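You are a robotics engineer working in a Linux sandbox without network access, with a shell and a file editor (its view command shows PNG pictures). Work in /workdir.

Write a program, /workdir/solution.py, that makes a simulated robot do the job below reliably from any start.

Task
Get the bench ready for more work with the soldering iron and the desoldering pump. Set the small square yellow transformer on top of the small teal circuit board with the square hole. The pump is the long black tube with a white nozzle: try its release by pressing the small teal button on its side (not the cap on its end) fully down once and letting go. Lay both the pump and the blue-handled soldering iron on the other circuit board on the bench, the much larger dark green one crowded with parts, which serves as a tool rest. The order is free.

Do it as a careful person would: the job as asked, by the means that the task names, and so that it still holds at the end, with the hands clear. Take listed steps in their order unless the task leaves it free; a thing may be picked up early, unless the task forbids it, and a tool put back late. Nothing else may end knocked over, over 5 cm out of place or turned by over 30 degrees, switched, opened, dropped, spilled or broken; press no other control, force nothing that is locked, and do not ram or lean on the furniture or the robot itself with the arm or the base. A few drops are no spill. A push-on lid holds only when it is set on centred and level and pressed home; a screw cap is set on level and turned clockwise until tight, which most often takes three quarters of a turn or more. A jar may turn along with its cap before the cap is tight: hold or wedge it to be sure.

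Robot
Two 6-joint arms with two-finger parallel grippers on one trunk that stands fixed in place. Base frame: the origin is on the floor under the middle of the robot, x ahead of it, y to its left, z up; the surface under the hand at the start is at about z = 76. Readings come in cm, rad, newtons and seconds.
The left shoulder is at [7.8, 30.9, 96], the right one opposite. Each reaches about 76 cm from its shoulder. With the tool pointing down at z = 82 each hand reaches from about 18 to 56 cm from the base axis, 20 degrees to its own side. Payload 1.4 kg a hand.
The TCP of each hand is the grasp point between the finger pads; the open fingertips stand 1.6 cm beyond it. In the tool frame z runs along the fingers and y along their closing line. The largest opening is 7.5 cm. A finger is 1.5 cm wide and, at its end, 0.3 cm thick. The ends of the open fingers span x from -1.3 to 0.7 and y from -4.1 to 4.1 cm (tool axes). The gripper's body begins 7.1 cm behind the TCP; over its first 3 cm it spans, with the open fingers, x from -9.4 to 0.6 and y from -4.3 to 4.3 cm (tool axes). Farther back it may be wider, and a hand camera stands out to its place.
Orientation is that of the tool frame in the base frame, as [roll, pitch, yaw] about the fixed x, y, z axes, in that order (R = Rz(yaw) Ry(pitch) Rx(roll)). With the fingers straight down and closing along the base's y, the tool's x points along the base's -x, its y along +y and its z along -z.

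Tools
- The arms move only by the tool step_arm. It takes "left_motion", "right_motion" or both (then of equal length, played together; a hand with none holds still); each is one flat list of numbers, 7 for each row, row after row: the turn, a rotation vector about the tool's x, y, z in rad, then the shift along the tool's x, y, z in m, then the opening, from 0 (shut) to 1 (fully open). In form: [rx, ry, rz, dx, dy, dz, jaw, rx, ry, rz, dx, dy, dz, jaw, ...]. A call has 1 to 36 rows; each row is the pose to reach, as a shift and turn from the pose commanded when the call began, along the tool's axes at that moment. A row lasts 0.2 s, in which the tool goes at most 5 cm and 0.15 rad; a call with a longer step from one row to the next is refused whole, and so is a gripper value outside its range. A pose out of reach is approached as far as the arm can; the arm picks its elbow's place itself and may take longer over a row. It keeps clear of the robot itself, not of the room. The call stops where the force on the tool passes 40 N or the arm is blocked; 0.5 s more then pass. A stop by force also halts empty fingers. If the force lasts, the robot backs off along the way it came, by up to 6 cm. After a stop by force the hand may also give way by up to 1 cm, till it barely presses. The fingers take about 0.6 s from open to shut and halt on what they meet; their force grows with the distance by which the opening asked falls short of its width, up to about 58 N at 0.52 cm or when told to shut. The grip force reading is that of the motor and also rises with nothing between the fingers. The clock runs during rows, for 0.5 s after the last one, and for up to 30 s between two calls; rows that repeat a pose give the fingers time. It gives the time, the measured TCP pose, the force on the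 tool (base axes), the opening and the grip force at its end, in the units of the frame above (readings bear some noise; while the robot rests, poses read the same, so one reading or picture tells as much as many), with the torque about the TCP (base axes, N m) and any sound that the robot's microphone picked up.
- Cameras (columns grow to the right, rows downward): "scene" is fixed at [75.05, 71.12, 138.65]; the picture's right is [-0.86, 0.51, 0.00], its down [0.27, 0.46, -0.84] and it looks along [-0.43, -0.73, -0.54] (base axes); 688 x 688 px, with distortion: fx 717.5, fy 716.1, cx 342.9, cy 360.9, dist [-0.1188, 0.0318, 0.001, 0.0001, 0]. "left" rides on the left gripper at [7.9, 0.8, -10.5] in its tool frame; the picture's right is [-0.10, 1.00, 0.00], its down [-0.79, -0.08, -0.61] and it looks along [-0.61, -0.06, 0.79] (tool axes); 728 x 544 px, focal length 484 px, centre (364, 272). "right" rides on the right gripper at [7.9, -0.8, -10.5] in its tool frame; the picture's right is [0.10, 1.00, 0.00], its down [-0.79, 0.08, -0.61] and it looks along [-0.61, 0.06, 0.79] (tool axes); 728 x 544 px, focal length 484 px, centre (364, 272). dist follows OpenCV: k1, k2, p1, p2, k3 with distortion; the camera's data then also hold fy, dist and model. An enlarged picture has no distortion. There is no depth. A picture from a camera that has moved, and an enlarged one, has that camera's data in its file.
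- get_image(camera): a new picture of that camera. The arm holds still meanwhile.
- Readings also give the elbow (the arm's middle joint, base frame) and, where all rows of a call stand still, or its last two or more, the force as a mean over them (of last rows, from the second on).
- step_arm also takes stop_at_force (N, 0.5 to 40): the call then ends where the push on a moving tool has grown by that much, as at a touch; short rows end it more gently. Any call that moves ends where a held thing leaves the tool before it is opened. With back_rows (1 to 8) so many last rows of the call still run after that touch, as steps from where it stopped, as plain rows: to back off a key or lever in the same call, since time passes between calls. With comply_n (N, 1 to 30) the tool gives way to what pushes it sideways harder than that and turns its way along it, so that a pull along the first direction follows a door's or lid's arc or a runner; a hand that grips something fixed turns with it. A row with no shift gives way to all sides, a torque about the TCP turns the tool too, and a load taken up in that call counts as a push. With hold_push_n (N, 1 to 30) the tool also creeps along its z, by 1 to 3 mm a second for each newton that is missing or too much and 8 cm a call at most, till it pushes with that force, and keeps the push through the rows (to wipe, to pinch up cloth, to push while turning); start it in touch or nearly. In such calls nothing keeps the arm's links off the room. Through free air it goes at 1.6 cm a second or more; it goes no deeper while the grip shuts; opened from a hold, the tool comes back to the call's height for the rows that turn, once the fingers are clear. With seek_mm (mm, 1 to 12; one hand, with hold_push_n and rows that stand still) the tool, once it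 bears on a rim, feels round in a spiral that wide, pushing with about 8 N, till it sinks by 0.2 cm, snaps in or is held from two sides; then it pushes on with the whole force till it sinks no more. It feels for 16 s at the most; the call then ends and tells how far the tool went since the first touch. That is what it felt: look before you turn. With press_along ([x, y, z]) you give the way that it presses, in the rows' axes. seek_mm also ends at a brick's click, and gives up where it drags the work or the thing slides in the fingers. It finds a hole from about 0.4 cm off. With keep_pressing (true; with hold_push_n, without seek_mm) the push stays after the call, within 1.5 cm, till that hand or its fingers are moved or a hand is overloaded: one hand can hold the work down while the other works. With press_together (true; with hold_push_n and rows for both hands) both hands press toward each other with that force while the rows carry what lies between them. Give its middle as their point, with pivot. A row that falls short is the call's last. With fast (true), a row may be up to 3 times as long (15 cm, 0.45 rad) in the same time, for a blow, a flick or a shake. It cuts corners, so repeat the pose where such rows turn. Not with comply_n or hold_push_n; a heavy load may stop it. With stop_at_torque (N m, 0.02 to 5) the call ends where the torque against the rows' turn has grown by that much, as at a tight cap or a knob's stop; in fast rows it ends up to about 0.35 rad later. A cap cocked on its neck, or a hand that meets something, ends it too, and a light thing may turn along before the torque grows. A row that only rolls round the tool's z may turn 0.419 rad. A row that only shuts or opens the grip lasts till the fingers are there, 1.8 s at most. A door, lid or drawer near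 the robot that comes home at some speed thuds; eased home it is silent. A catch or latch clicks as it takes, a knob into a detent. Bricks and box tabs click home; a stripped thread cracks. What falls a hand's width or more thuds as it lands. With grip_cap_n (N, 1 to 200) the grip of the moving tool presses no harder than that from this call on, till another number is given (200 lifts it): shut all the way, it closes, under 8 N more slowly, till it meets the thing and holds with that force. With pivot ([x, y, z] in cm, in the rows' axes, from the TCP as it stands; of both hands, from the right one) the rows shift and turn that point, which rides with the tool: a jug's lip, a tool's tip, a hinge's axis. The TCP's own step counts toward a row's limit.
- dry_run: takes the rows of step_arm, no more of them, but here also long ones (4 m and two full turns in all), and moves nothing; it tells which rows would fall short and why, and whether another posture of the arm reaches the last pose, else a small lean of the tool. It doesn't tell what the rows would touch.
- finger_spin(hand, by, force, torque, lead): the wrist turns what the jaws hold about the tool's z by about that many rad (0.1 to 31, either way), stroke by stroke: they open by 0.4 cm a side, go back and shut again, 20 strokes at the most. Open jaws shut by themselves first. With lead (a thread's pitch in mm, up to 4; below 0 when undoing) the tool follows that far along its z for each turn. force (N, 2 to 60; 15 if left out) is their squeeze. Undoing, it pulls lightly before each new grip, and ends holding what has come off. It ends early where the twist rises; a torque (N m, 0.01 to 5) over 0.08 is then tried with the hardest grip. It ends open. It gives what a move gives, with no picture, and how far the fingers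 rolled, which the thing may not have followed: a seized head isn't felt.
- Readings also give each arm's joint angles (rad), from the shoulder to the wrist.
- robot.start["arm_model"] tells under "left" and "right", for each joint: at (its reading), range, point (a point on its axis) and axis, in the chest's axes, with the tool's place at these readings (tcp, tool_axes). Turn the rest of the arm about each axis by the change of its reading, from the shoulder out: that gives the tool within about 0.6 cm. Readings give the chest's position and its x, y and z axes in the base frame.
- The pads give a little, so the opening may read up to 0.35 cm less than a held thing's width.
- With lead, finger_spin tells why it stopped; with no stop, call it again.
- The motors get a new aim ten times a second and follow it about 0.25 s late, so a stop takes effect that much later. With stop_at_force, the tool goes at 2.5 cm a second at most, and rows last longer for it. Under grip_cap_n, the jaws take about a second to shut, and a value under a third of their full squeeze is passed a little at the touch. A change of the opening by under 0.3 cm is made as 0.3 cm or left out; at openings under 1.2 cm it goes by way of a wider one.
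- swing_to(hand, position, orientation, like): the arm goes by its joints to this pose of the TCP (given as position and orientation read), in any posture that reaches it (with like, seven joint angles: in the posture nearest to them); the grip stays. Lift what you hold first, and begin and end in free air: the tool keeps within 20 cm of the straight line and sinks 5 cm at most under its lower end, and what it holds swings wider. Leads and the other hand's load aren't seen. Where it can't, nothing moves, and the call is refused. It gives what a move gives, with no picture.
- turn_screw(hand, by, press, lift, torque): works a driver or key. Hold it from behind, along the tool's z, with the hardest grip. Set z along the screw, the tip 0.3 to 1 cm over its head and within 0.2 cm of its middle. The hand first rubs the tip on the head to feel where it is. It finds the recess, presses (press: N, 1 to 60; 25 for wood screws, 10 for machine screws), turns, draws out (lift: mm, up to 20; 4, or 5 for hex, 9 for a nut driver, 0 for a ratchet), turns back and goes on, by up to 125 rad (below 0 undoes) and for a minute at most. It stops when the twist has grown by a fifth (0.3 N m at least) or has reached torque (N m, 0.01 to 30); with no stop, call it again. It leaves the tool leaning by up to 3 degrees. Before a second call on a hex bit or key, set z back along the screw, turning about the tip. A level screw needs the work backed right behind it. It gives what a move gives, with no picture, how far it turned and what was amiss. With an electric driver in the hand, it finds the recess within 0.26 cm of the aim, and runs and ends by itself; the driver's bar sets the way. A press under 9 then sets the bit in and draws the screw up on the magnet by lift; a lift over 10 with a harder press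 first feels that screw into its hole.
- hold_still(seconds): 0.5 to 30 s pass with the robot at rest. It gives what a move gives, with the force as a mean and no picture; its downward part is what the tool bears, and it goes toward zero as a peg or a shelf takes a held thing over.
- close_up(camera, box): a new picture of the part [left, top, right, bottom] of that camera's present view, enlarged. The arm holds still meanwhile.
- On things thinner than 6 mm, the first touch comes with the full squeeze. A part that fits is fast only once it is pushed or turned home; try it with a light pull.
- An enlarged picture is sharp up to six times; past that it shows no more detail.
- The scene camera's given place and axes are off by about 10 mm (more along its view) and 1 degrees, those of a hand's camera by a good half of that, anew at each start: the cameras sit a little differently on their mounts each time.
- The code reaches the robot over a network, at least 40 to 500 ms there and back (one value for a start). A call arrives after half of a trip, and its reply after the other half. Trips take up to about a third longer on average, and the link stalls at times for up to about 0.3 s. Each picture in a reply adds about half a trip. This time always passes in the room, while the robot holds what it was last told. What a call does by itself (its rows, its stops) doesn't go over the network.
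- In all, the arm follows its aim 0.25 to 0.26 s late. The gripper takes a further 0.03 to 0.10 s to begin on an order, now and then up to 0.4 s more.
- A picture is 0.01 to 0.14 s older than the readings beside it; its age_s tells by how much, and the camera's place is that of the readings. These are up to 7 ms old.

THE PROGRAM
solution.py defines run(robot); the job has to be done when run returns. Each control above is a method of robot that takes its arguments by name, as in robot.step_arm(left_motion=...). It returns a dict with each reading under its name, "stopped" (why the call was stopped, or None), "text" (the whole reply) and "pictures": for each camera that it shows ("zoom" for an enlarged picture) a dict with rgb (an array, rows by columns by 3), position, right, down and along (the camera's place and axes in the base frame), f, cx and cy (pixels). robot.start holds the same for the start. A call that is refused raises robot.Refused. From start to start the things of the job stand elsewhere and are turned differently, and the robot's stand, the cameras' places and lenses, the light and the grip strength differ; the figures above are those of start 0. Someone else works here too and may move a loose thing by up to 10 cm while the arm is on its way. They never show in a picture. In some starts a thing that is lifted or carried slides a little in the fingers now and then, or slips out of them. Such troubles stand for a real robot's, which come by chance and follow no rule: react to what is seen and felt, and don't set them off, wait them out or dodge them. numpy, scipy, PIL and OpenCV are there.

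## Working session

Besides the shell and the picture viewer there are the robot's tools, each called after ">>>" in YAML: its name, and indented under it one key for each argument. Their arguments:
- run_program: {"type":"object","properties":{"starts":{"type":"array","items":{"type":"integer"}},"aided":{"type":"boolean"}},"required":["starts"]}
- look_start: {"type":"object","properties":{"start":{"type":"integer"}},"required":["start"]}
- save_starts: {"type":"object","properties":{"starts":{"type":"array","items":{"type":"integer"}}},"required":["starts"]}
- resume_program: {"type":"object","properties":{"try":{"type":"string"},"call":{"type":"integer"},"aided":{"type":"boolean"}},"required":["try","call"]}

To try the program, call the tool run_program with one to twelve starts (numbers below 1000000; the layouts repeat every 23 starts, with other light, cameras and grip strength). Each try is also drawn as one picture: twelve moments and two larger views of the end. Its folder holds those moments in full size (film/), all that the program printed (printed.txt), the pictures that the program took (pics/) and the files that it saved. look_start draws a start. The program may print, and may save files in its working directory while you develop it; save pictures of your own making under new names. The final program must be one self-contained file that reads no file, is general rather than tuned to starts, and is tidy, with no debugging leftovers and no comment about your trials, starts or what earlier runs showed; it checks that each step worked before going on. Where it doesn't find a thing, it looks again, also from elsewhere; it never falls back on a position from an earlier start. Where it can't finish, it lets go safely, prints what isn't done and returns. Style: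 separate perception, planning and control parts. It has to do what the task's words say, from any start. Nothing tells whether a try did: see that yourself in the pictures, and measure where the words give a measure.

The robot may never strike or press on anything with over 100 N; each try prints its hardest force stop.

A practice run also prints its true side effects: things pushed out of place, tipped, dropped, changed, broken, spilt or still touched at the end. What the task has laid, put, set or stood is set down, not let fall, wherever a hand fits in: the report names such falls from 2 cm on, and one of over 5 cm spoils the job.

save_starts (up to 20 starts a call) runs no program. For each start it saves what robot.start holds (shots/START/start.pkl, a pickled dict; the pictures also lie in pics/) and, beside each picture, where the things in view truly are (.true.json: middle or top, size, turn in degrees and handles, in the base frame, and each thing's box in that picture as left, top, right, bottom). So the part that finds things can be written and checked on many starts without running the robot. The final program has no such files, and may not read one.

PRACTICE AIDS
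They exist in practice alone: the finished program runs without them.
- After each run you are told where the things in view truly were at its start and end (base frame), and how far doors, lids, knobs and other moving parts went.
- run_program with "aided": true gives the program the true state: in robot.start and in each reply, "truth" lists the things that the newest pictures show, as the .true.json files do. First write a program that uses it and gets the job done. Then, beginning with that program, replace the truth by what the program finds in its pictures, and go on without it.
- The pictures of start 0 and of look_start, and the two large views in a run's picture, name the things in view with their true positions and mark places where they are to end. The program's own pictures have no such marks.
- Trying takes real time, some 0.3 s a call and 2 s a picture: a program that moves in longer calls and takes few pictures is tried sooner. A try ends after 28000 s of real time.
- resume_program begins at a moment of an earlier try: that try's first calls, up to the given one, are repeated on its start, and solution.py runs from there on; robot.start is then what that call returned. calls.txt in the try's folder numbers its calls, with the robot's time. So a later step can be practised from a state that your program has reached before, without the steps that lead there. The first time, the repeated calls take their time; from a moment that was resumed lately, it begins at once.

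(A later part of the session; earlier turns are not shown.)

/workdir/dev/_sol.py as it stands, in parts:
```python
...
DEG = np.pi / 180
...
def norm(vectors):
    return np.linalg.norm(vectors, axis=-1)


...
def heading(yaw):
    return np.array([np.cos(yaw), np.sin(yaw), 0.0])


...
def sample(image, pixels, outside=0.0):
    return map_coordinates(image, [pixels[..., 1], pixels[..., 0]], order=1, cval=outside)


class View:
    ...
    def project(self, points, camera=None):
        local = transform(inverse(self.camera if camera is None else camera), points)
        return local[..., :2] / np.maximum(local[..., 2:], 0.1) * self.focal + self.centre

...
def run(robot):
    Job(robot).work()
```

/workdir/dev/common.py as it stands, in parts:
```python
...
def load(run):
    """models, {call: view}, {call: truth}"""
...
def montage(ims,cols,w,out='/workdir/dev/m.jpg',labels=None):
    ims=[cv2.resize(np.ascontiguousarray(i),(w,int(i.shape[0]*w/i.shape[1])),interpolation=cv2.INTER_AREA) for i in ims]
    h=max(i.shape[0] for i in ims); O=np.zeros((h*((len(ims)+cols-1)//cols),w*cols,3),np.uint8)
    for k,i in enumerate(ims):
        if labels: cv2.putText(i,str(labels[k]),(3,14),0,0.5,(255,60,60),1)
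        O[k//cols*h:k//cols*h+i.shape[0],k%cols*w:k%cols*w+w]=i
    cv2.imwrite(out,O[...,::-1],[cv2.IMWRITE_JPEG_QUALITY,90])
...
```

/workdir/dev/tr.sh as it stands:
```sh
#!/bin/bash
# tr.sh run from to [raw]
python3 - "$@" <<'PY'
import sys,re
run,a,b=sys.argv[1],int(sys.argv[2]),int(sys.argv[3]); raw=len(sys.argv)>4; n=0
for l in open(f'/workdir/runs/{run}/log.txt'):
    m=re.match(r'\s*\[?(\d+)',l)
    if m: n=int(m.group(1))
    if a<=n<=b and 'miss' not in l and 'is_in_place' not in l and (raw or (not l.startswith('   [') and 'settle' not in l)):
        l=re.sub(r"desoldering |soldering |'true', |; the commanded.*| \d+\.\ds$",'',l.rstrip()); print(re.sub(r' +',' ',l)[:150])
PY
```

View /workdir/dev/m.jpg

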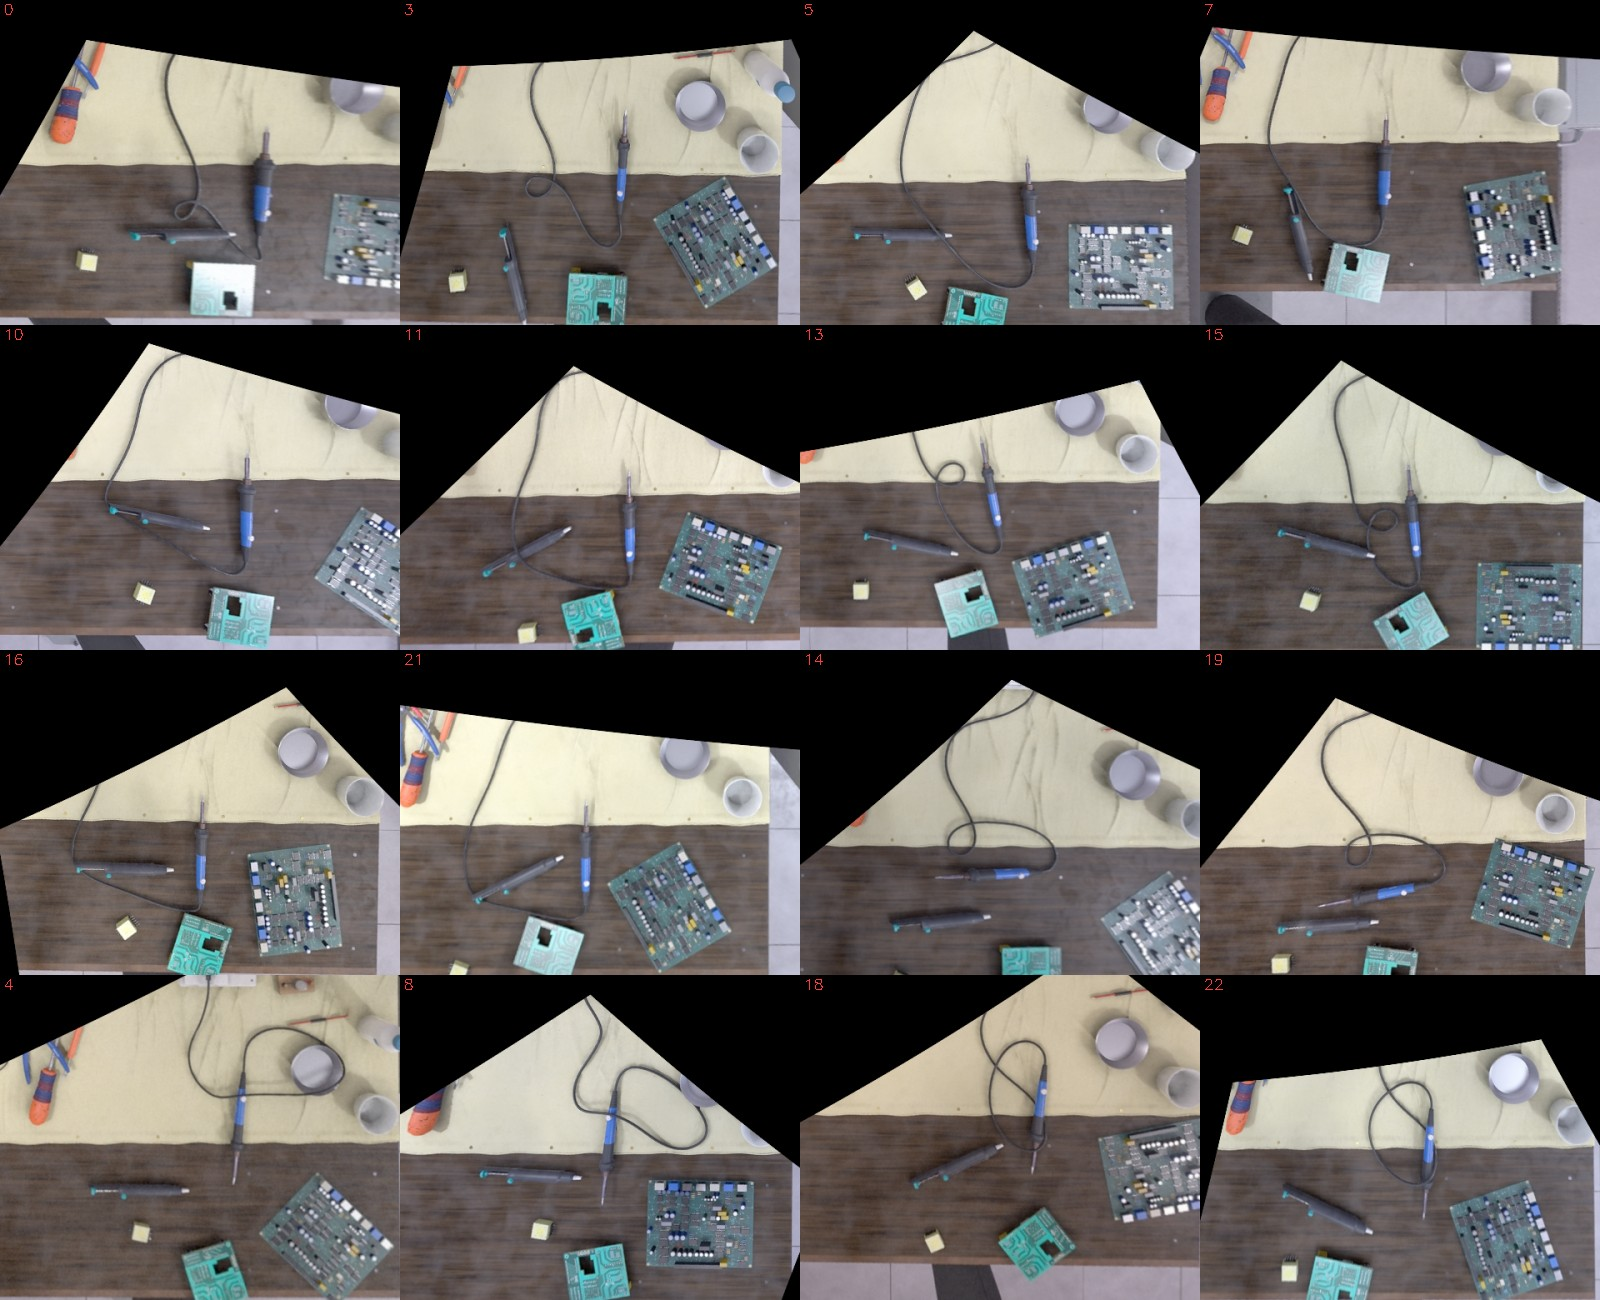

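```bash
cd /workdir/dev && cat > zoom.py <<'EOF'
from common import *
def crops(run,name,along,k=2,half=6,upto=62,off=(0,0,0)):
    M,V,T=load(run); out=[]
    t=T[min(max(T),40)][name]; p=np.array(t['centre'])+along*heading(t['yaw']*DEG)+off
    c=[]
    for n,v in V.items():
        if n>upto: continue
        px=v.project(p+np.array([[0,0,0],[3,0,0],[-3,0,0],[0,3,0],[0,-3,0]]))
        if sample(v.free,px).sum()>=5: c.append((norm(v.eye-p),n))
    for d,n in sorted(c)[:k]:
        v=V[n]; r=half*v.focal/d; u=v.project(p); A=np.array([[r/190,0,u[0]-r],[0,r/190,u[1]-r]])
        im=cv2.warpAffine(v.rgb,A,(380,380),flags=cv2.WARP_INVERSE_MAP|cv2.INTER_CUBIC); out.append(((255*(im/255.)**0.7).astype(np.uint8),f'{run[4:]} {n}'))
    return out
if __name__=='__main__':
    P='desoldering pump';I='soldering iron'
    o=crops('010_start10',P,-7)+crops('005_start16',P,-7)+crops('005_start11',P,-3)+crops('005_start5',P,6,1)+crops('010_start7',P,-6,1)+crops('010_start4',I,-3,1,8)+crops('005_start18',I,2,1,8)+crops('010_start8',I,-3,1,8)+crops('005_start4','steel parts dish',0,1,12)
    montage([a for a,b in o],4,380,labels=[b for a,b in o])
EOF
python zoom.py
```

```text
Traceback (most recent call last):
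  File "/workdir/dev/zoom.py", line 16, in <module>
    o=crops('010_start10',P,-7)+crops('005_start16',P,-7)+crops('005_start11',P,-3)+crops('005_start5',P,6,1)+crops('010_start7',P,-6,1)+crops('010_start4',I,-3,1,8)+crops('005_start18',I,2,1,8)+crops('010_start8',I,-3,1,8)+crops('005_start4','steel parts dish',0,1,12)
                                                          ~~~~~^^^^^^^^^^^^^^^^^^^^
  File "/workdir/dev/zoom.py", line 3, in crops
    M,V,T=load(run); out=[]
          ~~~~^^^^^
  File "/workdir/dev/common.py", line 30, in load
    D=pickle.load(open(run+'/log.pkl','rb'))
                  ~~~~^^^^^^^^^^^^^^^^^^^^^
FileNotFoundError: [Errno 2] No such file or directory: '/workdir/runs/005_start11/log.pkl'
```

View /workdir/dev/m.jpg

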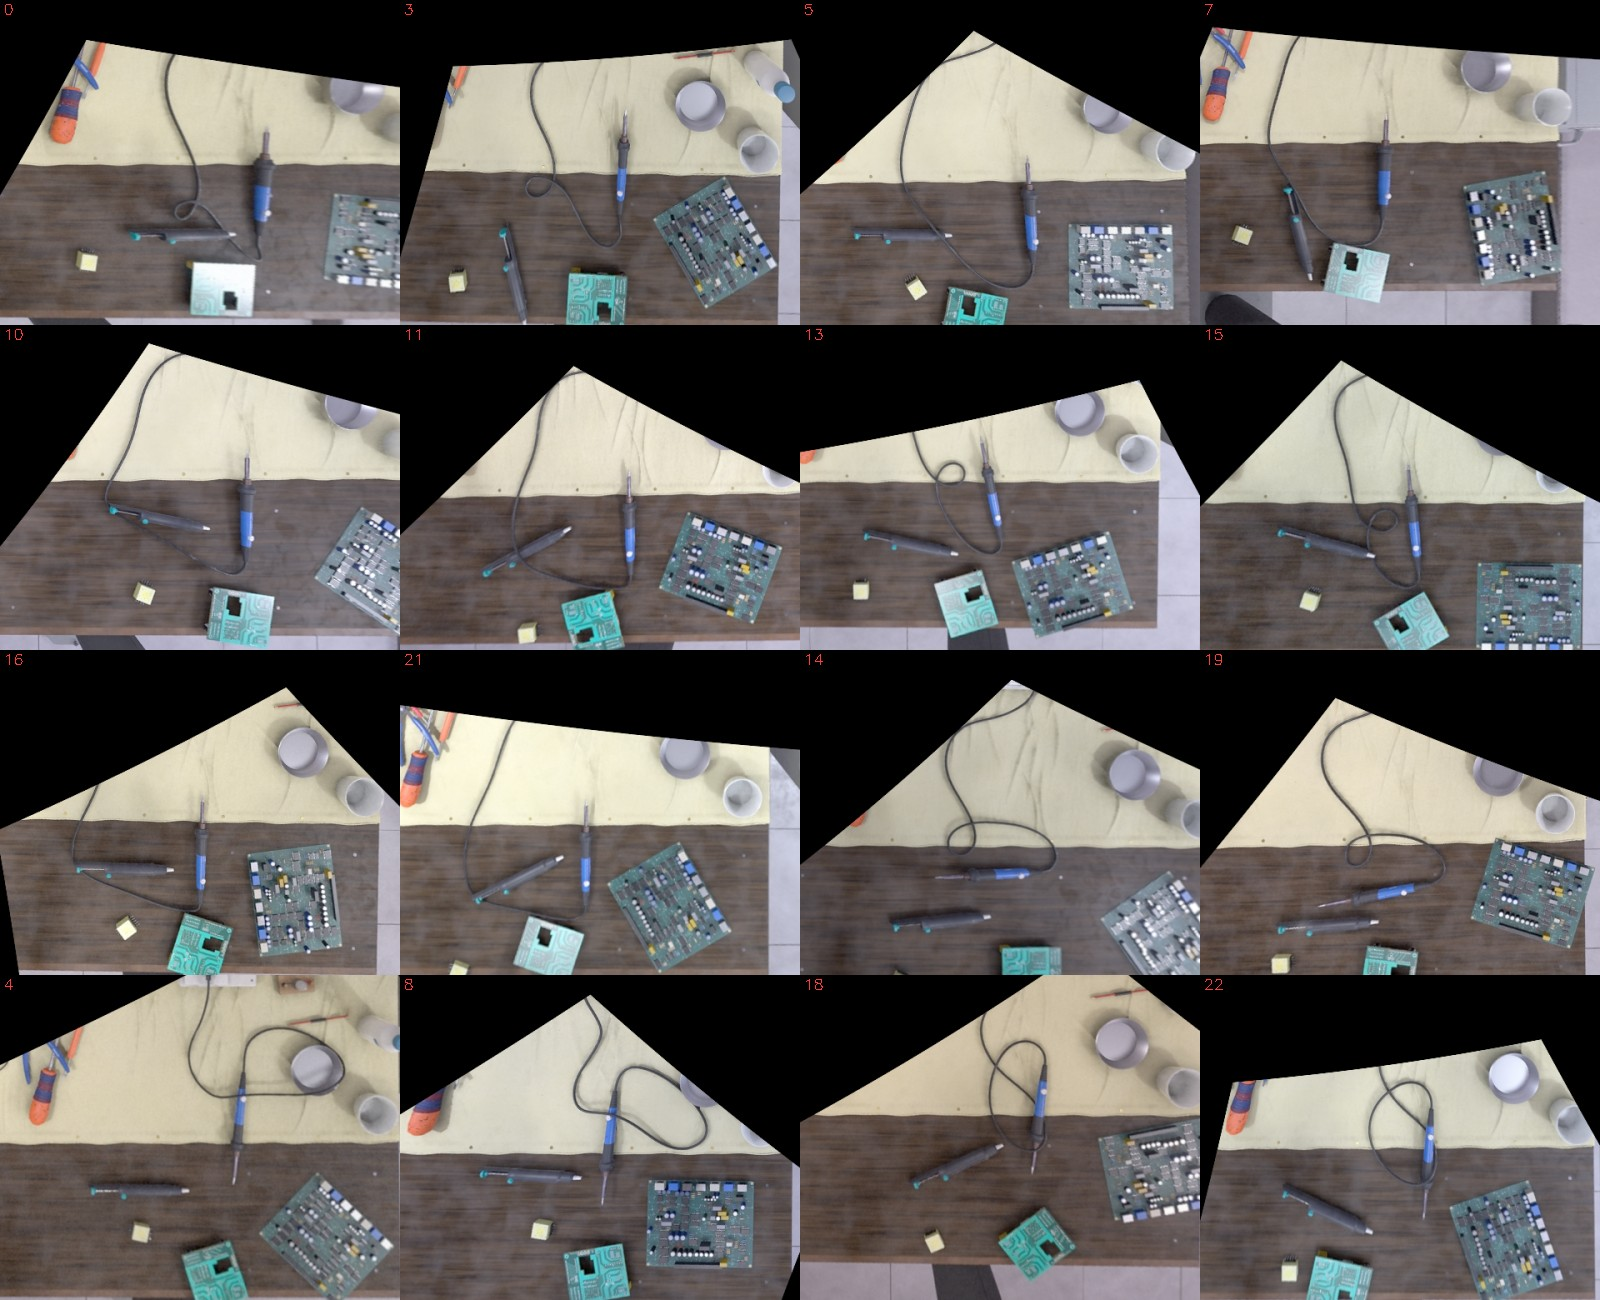

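```bash
cd /workdir/dev && sed -i "s/005_start11/010_start11/; s/005_start5'/010_start5'/" zoom.py && python zoom.py && echo ok
```

```text
ok
```

View /workdir/dev/m.jpg

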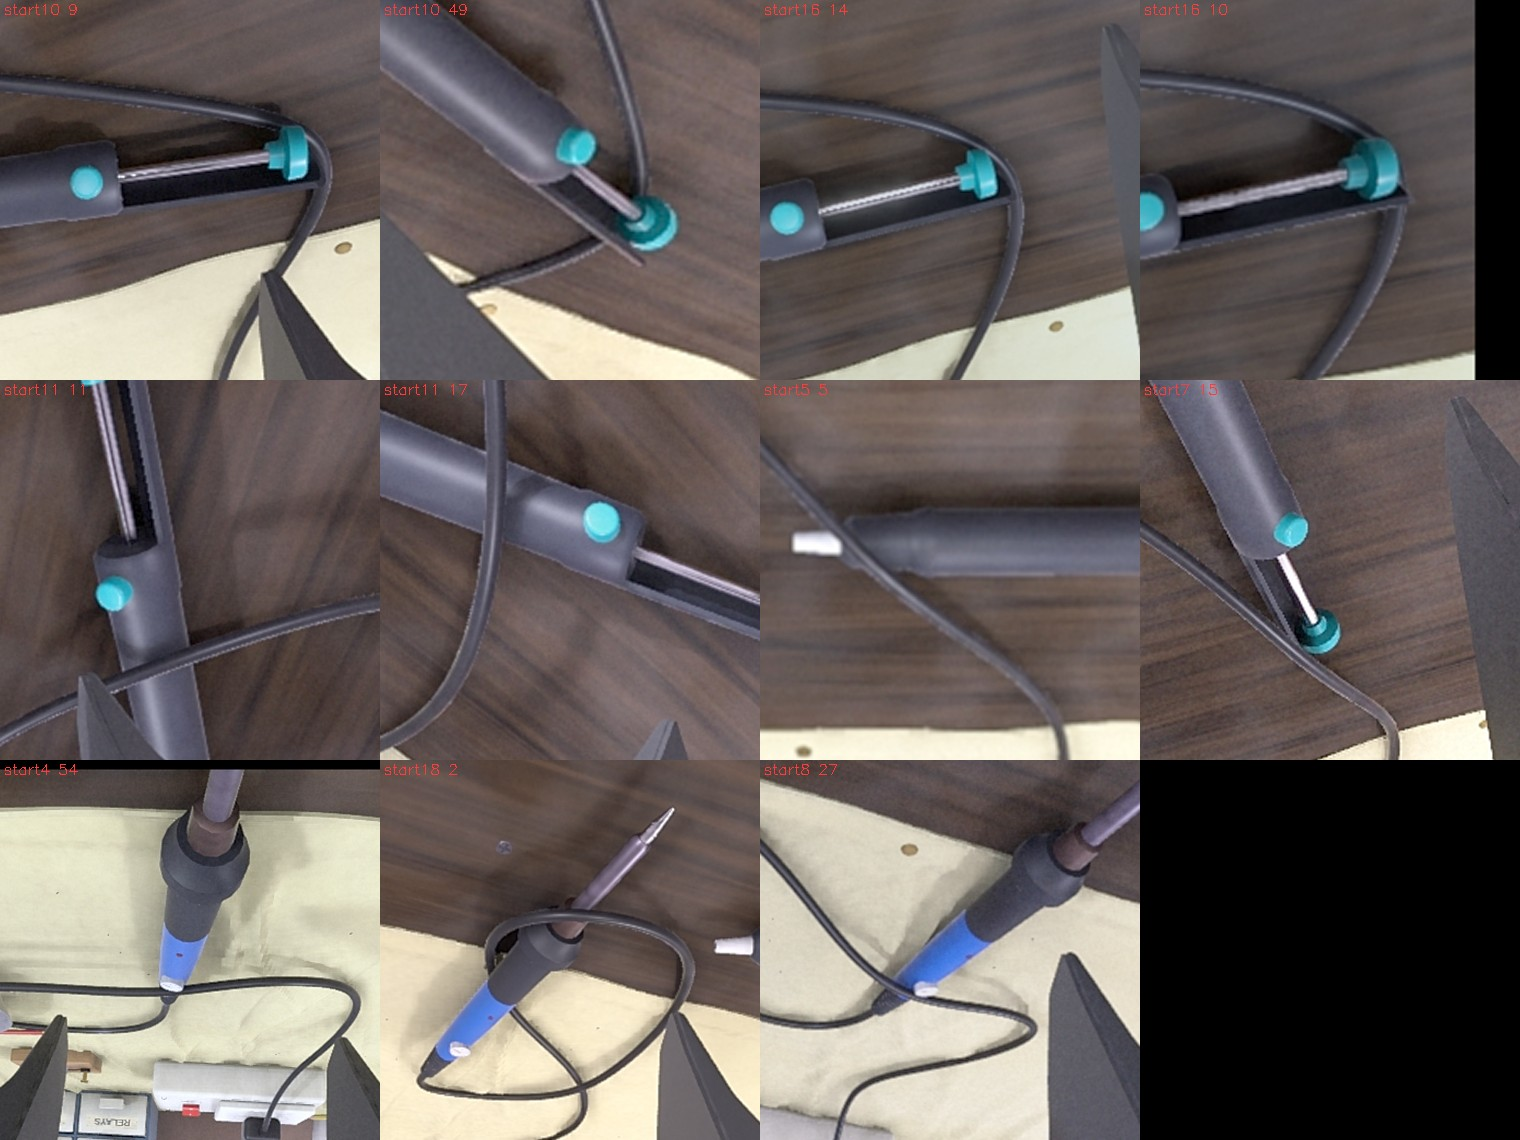

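```bash
cd /workdir/dev && ./tr.sh 010_start11 52 66 | cut -c1-120; ./tr.sh 010_start11 196 228 raw | grep -v 'plan_set\|picture' | cut -c1-130; echo; ./tr.sh 010_start1 114 142 raw | grep -v 'plan_set\|picture' | cut -c1-130; grep -h "grip_cap_n': 50" ../runs/0{09,10}*/log.txt | sed 's/.* w /w /' | tr '\n' ';'
```

```text
54 track_thing iron (52.06,-8.41,77.20|y-6 e4 r-0) [0.65] ([52.4, -8.3, 77.1], 0.0)
58 track_thing iron (52.05,-8.55,77.20|y-6 e4 r-0) [0.6] ([52.4, -8.3, 77.1], 0.0)
64 PRINT Trouble: a pose is out of the arm's reach
 [196] t403 l rows2 jaw2.9 [48.8 7.96 78.77] F [ 3.9 -2.8 0. ] w 2.91 0.0
 [197] t405 l rows2 jaw2.9 [48.46 8.18 78.08] F [ 4.4 -4.1 -1.1] w 2.91 0.1
 [198] t406 l rows2 jaw2.9 [48.35 8.16 77.88] F [ 5. -1.7 -0.6] w 2.91 0.2
 [199] t407 l rows2 jaw2.9 [48.49 8.01 78.02] F [-4.6 3.1 0.2] w 2.91 0.1
199 settle 0.09 [0.0] 
 [200] t410 l rows6 jaw0.0 {'grip_cap_n': 40} [48.54 7.97 78.02] F [-6. 4. -0.1] w 2.11 37.4
 [201] t412 l rows7 jaw0.0 [48.57 8.2 81.52] F [-5.7 3.2 -3.2] w 2.11 37.4
201 plan_meeting [2.51 (49.42,0.57,82.88|y179 e0 r-116) G(-2.9,0,0,90)] 
 [202] t417 l rows20 jaw0.0 [51.12 0.95 82.47] F [10.5 -1.8 -4.3] w 2.11 36.6
 [203] t422 r rows17 jaw7.5 [40.48 -6.96 89.73] F [0. 0. 1.9] w 7.47 0.0
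 [205] t424 r rows4 jaw7.5 [39.53 -7.05 85.74] F [-0.1 -0.2 2.1] w 7.47 0.1
 [207] t426 r rows4 jaw7.5 [42.44 -4.07 83.82] F [-3.2 -1.7 1.4] w 7.47 0.1
208 measure_held_pump pump (44.96,0.20,81.24|y-1 e-1 r-42) [3.3] ([46.5, 0.2, 81.3], 0.0)
 [209] t429 r rows2 jaw5.0 [42.61 -4. 83.77] F [-1.4 -1.2 1.8] w 5.0 0.1
 [210] t431 r rows5 jaw5.0 [42.71 -1.67 83.84] F [ 0.4 -0.7 -1.9] w 5.0 0.1
 [211] t432 r rows2 jaw5.0 [42.98 -1.52 84.22] F [ 4.1 1.6 -1.3] w 5.0 0.0
211 settle 0.14 [3.3] 
 [212] t434 r rows7 jaw5.0 [42.86 1.07 81.94] F [-3.3 -3. 2.5] w 5.0 0.0
212 settle 0.10 [3.3] 
 [213] t436 r rows6 jaw0.0 {'grip_cap_n': 50} [42.9 1.22 82.12] F [-0.7 0.3 2.3] w 2.41 50.0
 [214] t438 r rows2 jaw5.0 [42.96 1.23 82.12] F [-1.5 -0.7 2.1] w 5.02 0.1
 [215] t440 r rows7 jaw5.0 [42.94 -2.33 84.72] F [ 3.8 2.1 -1.6] w 5.02 0.1
215 plan_meeting [0.87 (49.66,0.77,81.82|y179 e1 r-117) G(-0.3,0,0,90)] 
 [216] t444 r rows6 jaw5.0 [40.23 -5.43 92.15] F [4.9 1.3 0. ] w 5.02 0.1
 [218] t446 r rows3 jaw5.0 [39.34 -5.34 88.35] F [-1.4 -1.4 2.6] w 5.02 0.0
 [220] t448 r rows4 jaw5.0 [42.47 -3.07 85.53] F [-2.3 -0.1 1.5] w 5.02 0.1
221 measure_held_pump pump (45.17,0.10,81.07|y-1 e1 r-32) [3.3] ([46.5, 0.1, 81.2], 1.0)
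 [222] t451 r rows5 jaw5.0 [45.57 -2.71 83.71] F [-4.9 -0.9 1.9] w 5.02 0.0
222 settle 0.03 [3.3] 
 [223] t453 r rows7 jaw5.0 [45.79 0.43 82.2 ] F [-0.9 -0.8 1.5] w 5.02 0.0
 [224] t454 r rows2 jaw5.0 [45.63 0.46 81.97] F [-0.3 -0.2 0.8] w 5.02 0.0
224 settle 0.11 [3.3] 
 [225] t457 r rows6 jaw0.0 {'grip_cap_n': 40} [45.58 0.49 81.97] F [-1. -1. 2.] w 2.11 38.4
 [226] t459 l rows2 jaw5.0 [51. 0.9 82.4] F [ 1.8 -0.7 -2.5] w 5.0 0.1
 [227] t462 l rows10 jaw5.0 [51.31 7.43 84.93] F [ 1. -0.8 -2.4] w 5.0 0.0
 [228] t466 l rows15 jaw5.0 [27.53 34.09 96.2 ] F [ 3.2 -0.7 1. ] w 5.0 0.1

 [114] t229 l rows7 jaw0.0 [44.39 18.43 82.2 ] F [ 3.6 -0.2 -2. ] w 2.02 36.9
114 plan_meeting [1.59 (54.28,0.54,81.96|y-180 e-0 r-124) G(-2.9,0,0,90)] 
 [115] t235 l rows27 jaw0.0 [53.99 -1.19 82.49] F [2.8 0.5 0.2] w 2.02 36.2
 [116] t239 r rows18 jaw7.5 [44.71 -8.24 89.3 ] F [ 0.9 -1. 1.3] w 7.48 0.1
 [118] t241 r rows4 jaw7.5 [43.45 -8.54 85.14] F [ 3.9 -0.4 0.4] w 7.48 0.0
 [120] t243 r rows4 jaw7.5 [46.65 -5.9 82.93] F [ 2.7 -1.3 0.1] w 7.48 0.1
121 measure_held_pump pump (49.72,0.20,81.46|y1 e1 r-40) [3.45] ([49.6, -1.3, 81.4], -1.0)
 [122] t245 r rows2 jaw5.0 [46.79 -5.9 82.92] F [-1.4 -0.6 1.1] w 5.02 0.0
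 [123] t246 r rows4 jaw5.0 [46.49 -4.29 82.57] F [ 3.2 0.6 -0.9] w 5.02 0.0
 [124] t247 r rows2 jaw5.0 [46.87 -4.34 82.94] F [ 7. 1. -2.3] w 5.02 0.1
 [125] t248 r rows2 jaw5.0 [46.78 -4.21 83.03] F [ 5.8 1.1 -1.3] w 5.02 0.1
125 settle 0.19 [3.45] 
 [126] t250 r rows7 jaw5.0 [46.78 -1.68 80.96] F [-4.7 -1.4 1.2] w 5.02 0.3
 [127] t252 r rows2 jaw5.0 [47.01 -1.58 80.98] F [-1. 0.1 2.6] w 5.02 0.1
127 settle 0.09 [3.45] 
 [128] t254 r rows6 jaw0.0 {'grip_cap_n': 50} [47.02 -1.55 80.99] F [-2.1 -0.3 1.2] w 2.3 52.8
 [129] t255 r rows2 jaw5.0 [47.04 -1.54 81.03] F [-2.4 -0.6 0.7] w 5.0 0.1
 [130] t257 r rows7 jaw5.0 [46.57 -5.04 83.44] F [ 3.2 1.7 -2.8] w 5.0 0.1
130 plan_meeting [0.87 (54.33,0.64,81.58|y-180 e-1 r-125) G(-0.3,0,0,90)] 
 [131] t259 r rows6 jaw5.0 [44.19 -7.91 90.92] F [ 0.5 0.4 -1.1] w 5.0 0.0
 [133] t261 r rows3 jaw5.0 [43.21 -7.82 87.44] F [ 1.6 -0.6 2.7] w 5.0 0.1
 [135] t262 r rows4 jaw5.0 [46.24 -5.4 84.55] F [-4.7 -0.9 1.6] w 5.0 0.2
136 measure_held_pump pump (49.73,-0.02,81.44|y2 e1 r-52) [3.45] ([49.6, -1.4, 81.2], 0.0)
 [137] t265 r rows5 jaw5.0 [49.09 -4.39 84.6 ] F [-6.8 -1.7 0.6] w 5.0 0.1
137 settle 0.24 [3.45] 
 [138] t267 r rows8 jaw5.0 [49.24 -2.27 81.69] F [-7. -2.8 1.6] w 5.0 0.1
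 [139] t268 r rows2 jaw5.0 [49.38 -2.43 81.68] F [-3. 0.2 1. ] w 5.0 0.0
 [140] t269 r rows2 jaw5.0 [49.39 -2.24 81.61] F [-3.4 -1.8 1.6] w 5.0 0.0
 [141] t270 r rows2 jaw5.0 [49.32 -2.46 81.45] F [-6.3 -1.8 1.2] w 5.0 0.0
 [142] t271 r rows2 jaw5.0 [49.09 -2.36 81.17] F [-3.9 -0.3 -0.4] w 5.0 0.1
142 settle 0.52 [3.45] 
142 PRINT Trouble: the second hand does not get to the pump
w 2.26 45.0   ;w 2.32 48.2   ;w 2.29 50.8   ;w 2.28 45.9   ;w 2.3 52.8   ;w 2.41 50.0   ;w 2.3 46.1   ;w 2.29 46.5   ;w 2.32 50.9   ;w 2.29 46.7   ;w 2.27 45.4   ;w 2.29 53.4   ;
```

```bash
cd /workdir && ls && wc -l src/* && cat src/10_head.py
```

```text
__pycache__
dev
pics
runs
shots
solution.py
src
start0
  241 src/10_head.py
  213 src/20_camera.py
  417 src/30_find.py
  277 src/40_plan.py
  127 src/50_control.py
  267 src/60_task.py
 1542 total
"""Tidies a soldering bench with two arms.

The hand cameras first calibrate the arms against the bench top. Then the iron is laid on the
green board, the pump's release is squeezed by one hand while the other holds the tube, the pump
is laid beside the iron, and the transformer is set on the teal board. Every step is looked at
again before the next one. Lengths are in cm, angles in rad, poses are 4 x 4 matrices.
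"""
import heapq
import itertools
from contextlib import suppress
from dataclasses import dataclass, replace
from functools import cache, cached_property

import cv2
import numpy as np
from scipy.ndimage import map_coordinates
from scipy.optimize import least_squares
from scipy.spatial.transform import Rotation

HANDS = ("left", "right")
SIDE = {"left": 1, "right": -1}
OTHER = {"left": "right", "right": "left"}
DEG = np.pi / 180
UP = np.array([0.0, 0.0, 1.0])
FINGERS_DOWN = np.diag([-1.0, 1.0, -1.0])
BENCH_Z = 76.0
FULL_OPENING = 7.5
FINGER_REACH = 1.6


class StepFailed(Exception):
    """A step did not work as planned; it may be tried again."""


# ----------------------------------------------------------------------------------------------
# Geometry and kinematics
# ----------------------------------------------------------------------------------------------

def turn(rotvec):
    return cv2.Rodrigues(np.asarray(rotvec, float))[0]


def turn_vector(rotation):
    return Rotation.from_matrix(rotation).as_rotvec()


def pose_of(position=(0, 0, 0), rotation=np.eye(3)):
    pose = np.eye(4)
    pose[:3, :3], pose[:3, 3] = rotation, position
    return pose


def inverse(pose):
    return pose_of(-pose[:3, :3].T @ pose[:3, 3], pose[:3, :3].T)


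def moved(pose, shift):
    """The pose shifted along the base's axes."""
    return pose_of(pose[:3, 3] + shift, pose[:3, :3])


def transform(pose, points):
    return np.asarray(points, float) @ pose[:3, :3].T + pose[:3, 3]


def separation(a, b):
    """Distance and angle between two poses."""
    return norm(a[:3, 3] - b[:3, 3]), norm(turn_vector(a[:3, :3].T @ b[:3, :3]))


def norm(vectors):
    return np.linalg.norm(vectors, axis=-1)


def unit(vectors):
    return vectors / (norm(vectors)[..., None] + 1e-12)


def heading(yaw):
    return np.array([np.cos(yaw), np.sin(yaw), 0.0])


def yaw_of(vector):
    return np.arctan2(vector[1], vector[0])


def wrap(angle, period=2 * np.pi):
    return (angle + period / 2) % period - period / 2


def level_pose(position, yaw):
    return pose_of(position, turn([0, 0, yaw]))


def levelled(pose):
    return level_pose(pose[:3, 3], yaw_of(pose[:3, 0]))


def backed(tool, distance):
    """The tool's pose drawn back along its fingers."""
    return moved(tool, -distance * tool[:3, 2])


def tool_pose(position, yaw=0.0, pitch=0.0, roll=0.0):
    """Fingers down and camera facing `yaw`; they lean ahead by `pitch` and left by `roll`."""
    rotation = turn([0, 0, yaw]) @ turn([roll, 0, 0]) @ turn([0, -pitch, 0])
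    return pose_of(position, rotation @ FINGERS_DOWN)


def tool_angles(pose):
    """The yaw, pitch and roll that `tool_pose` would take for this pose."""
    return np.array([np.arctan2(-pose[0, 1], pose[1, 1]), np.arctan2(-pose[2, 0], -pose[2, 2]),
                     np.arcsin(np.clip(pose[2, 1], -1, 1))])


class ArmModel:
    """One arm's kinematics, with the errors of its readings and of its camera's mount."""

    JOINTS = [0, 1, 3, 4, 5, 6]
    LINK_WEIGHTS = np.array([0.0, 10.0, 9.0, 5.0, 0.0, 10.0])
    LIMIT_MARGIN = 0.03
    ELBOW_RANGE = (0.5, 2.8)
    LONGEST = 60.0

    def __init__(self, start, hand):
        model = start["arm_model"][hand]
        chest = pose_of(start["chest position"], np.array(start["chest axes"]).T)
        self.home = np.array(model["at"])[self.JOINTS]
        self.points = transform(chest, model["point"])[self.JOINTS]
        self.axes = unit(np.array(model["axis"])[self.JOINTS] @ chest[:3, :3].T)
        self.tool = chest @ pose_of(model["tcp"], np.array(model["tool_axes"]).T)
        self.tool[:3, :3] = turn(turn_vector(self.tool[:3, :3]))
        self.wrist = transform(inverse(self.tool), self.points[5]) - [0, 0, 3.5]
        limits = np.array(model["range"])[self.JOINTS] + [self.LIMIT_MARGIN, -self.LIMIT_MARGIN]
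        limits[2] = self.ELBOW_RANGE
        self.low, self.high = limits.T
        self.offsets = np.zeros(6)
        self.softness = np.zeros(6)
        self.base_shift = np.zeros(3)
        self.mount_error = np.eye(4)

    def chain(self, angles):
        """The tool's pose, and a point on each joint's axis and its direction."""
        rotation, shift, points, axes = np.eye(3), np.zeros(3), [], []
        for point, axis, change in zip(self.points, self.axes, angles - self.home):
            points.append(rotation @ point + shift)
            axes.append(rotation @ axis)
            rotation = rotation @ turn(axis * change)
            shift = points[-1] - rotation @ point
        return pose_of(shift, rotation) @ self.tool, np.array(points), np.array(axes)

    def gravity_torques(self, angles):
        tool, points, axes = self.chain(angles)
        middles = (points + np.vstack([points[1:], points[5] + 6 * tool[:3, 2]])) / 2
        levers = [self.LINK_WEIGHTS[j:] @ (middles[j:] - points[j]) / 100 for j in range(6)]
        return np.sum(np.cross(levers, -UP) * axes, axis=1)

    def angle_errors(self, angles):
        return self.offsets + self.softness * self.gravity_torques(angles)

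    def read_pose(self, angles):
        return self.chain(angles)[0]

    def true_pose(self, angles):
        return moved(self.read_pose(angles + self.angle_errors(angles)), self.base_shift)

    def bearing(self, position):
        """The direction from the shoulder to a place."""
        return yaw_of(position - self.points[0])

    def solve(self, pose, seed=None):
        """The joint readings at which the tool truly has this pose, or None."""
        angles = self.home.copy() if seed is None else seed.copy()
        if seed is None:
            angles[0] += self.axes[0, 2] * (self.bearing(pose[:3, 3]) - self.bearing(self.points[3]))
        goal = moved(pose, -self.base_shift)
        for _ in range(2):
            errors, last = self.angle_errors(angles), np.inf
            for step in itertools.count():
                tool, points, axes = self.chain(angles + errors)
                miss = np.r_[(goal[:3, 3] - tool[:3, 3]) / 20, turn_vector(goal[:3, :3] @ tool[:3, :3].T)]
                if norm(miss) < 5e-4:
                    break
                if step > 30 or (step > 5 and norm(miss) > 0.95 * last):
                    return None
                last = norm(miss)
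                jacobian = np.vstack([np.cross(axes, tool[:3, 3] - points).T / 20, axes.T])
                change = np.linalg.solve(jacobian.T @ jacobian + 1e-3 * np.eye(6), jacobian.T @ miss)
                angles = np.clip(angles + change / max(1.0, abs(change).max() / 0.6), self.low, self.high)
        return angles

    def line(self, start, end, step, swing=0.12):
        """Poses along a straight way on which the hand never turns to face its shoulder."""
        a, b = (np.r_[pose[:3, 3], tool_angles(pose)] for pose in (start, end))
        for values in (a, b):
            values[3] = self.bearing(values[:3]) + wrap(values[3] - self.bearing(values[:3]))
        count = int(max(norm(b[:3] - a[:3]) / step, abs(b[3:] - a[3:]).sum() / swing)) + 1
        return [tool_pose(values[:3], *values[3:]) for values in np.linspace(a, b, count + 1)[1:]]

    def way(self, angles, end, step):
        """Joint readings along a way to a pose: straight if the arm can follow that, else bowed."""
        line = self.line(self.true_pose(angles), end, step)
        for bow in (0, 1, 3, 6, 9, 13, -4, -8):
            way = [angles]
            for count, pose in enumerate(line, 1):
                inwards = -bow * np.sin(np.pi * count / len(line)) * heading(self.bearing(pose[:3, 3]))
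                way.append(self.solve(moved(pose, inwards), way[-1]))
                if way[-1] is None or abs(way[-1] - way[-2]).max() > 0.6:
                    break
            else:
                return way[1:]
        for goal in (self.solve(end, angles), self.solve(end)):
            if goal is not None:
                return self.swing(angles, goal)
        raise StepFailed("a pose is out of the arm's reach")

    def swing(self, angles, goal):
        """A way on which all joints turn evenly, but for the shoulder, which keeps the tool from sinking."""
        way = np.linspace(angles, goal, int(abs(goal - angles).max() / 0.06) + 2)
        heights = np.linspace(self.read_pose(angles)[2, 3], self.read_pose(goal)[2, 3], len(way))
        for stop, height in itertools.chain(*[zip(way, heights) for _ in range(2)]):
            tool, points, axes = self.chain(stop)
            stop[1] += max(0, height - tool[2, 3]) / np.cross(axes[1], tool[:3, 3] - points[1])[2]
        return list(way[1:])

    def may_reach(self, pose):
        """A quick test that rules out poses too far away or turned too far."""
        wrist = transform(pose, self.wrist)
        sideways = np.array([self.points[0, 1] - wrist[1], wrist[0] - self.points[0, 0], 0])
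        return norm(wrist - self.points[0]) < self.LONGEST and unit(sideways) @ pose[:3, 1] > -0.45

    def reaches(self, *poses, slack=0.1):
        """Whether the arm gets to all these poses with `slack` left in each joint."""
        angles = None
        for pose in poses:
            angles = self.solve(pose, angles)
            if angles is None or min((angles - self.low).min(), (self.high - angles).min()) < slack:
                return False
        return True
```

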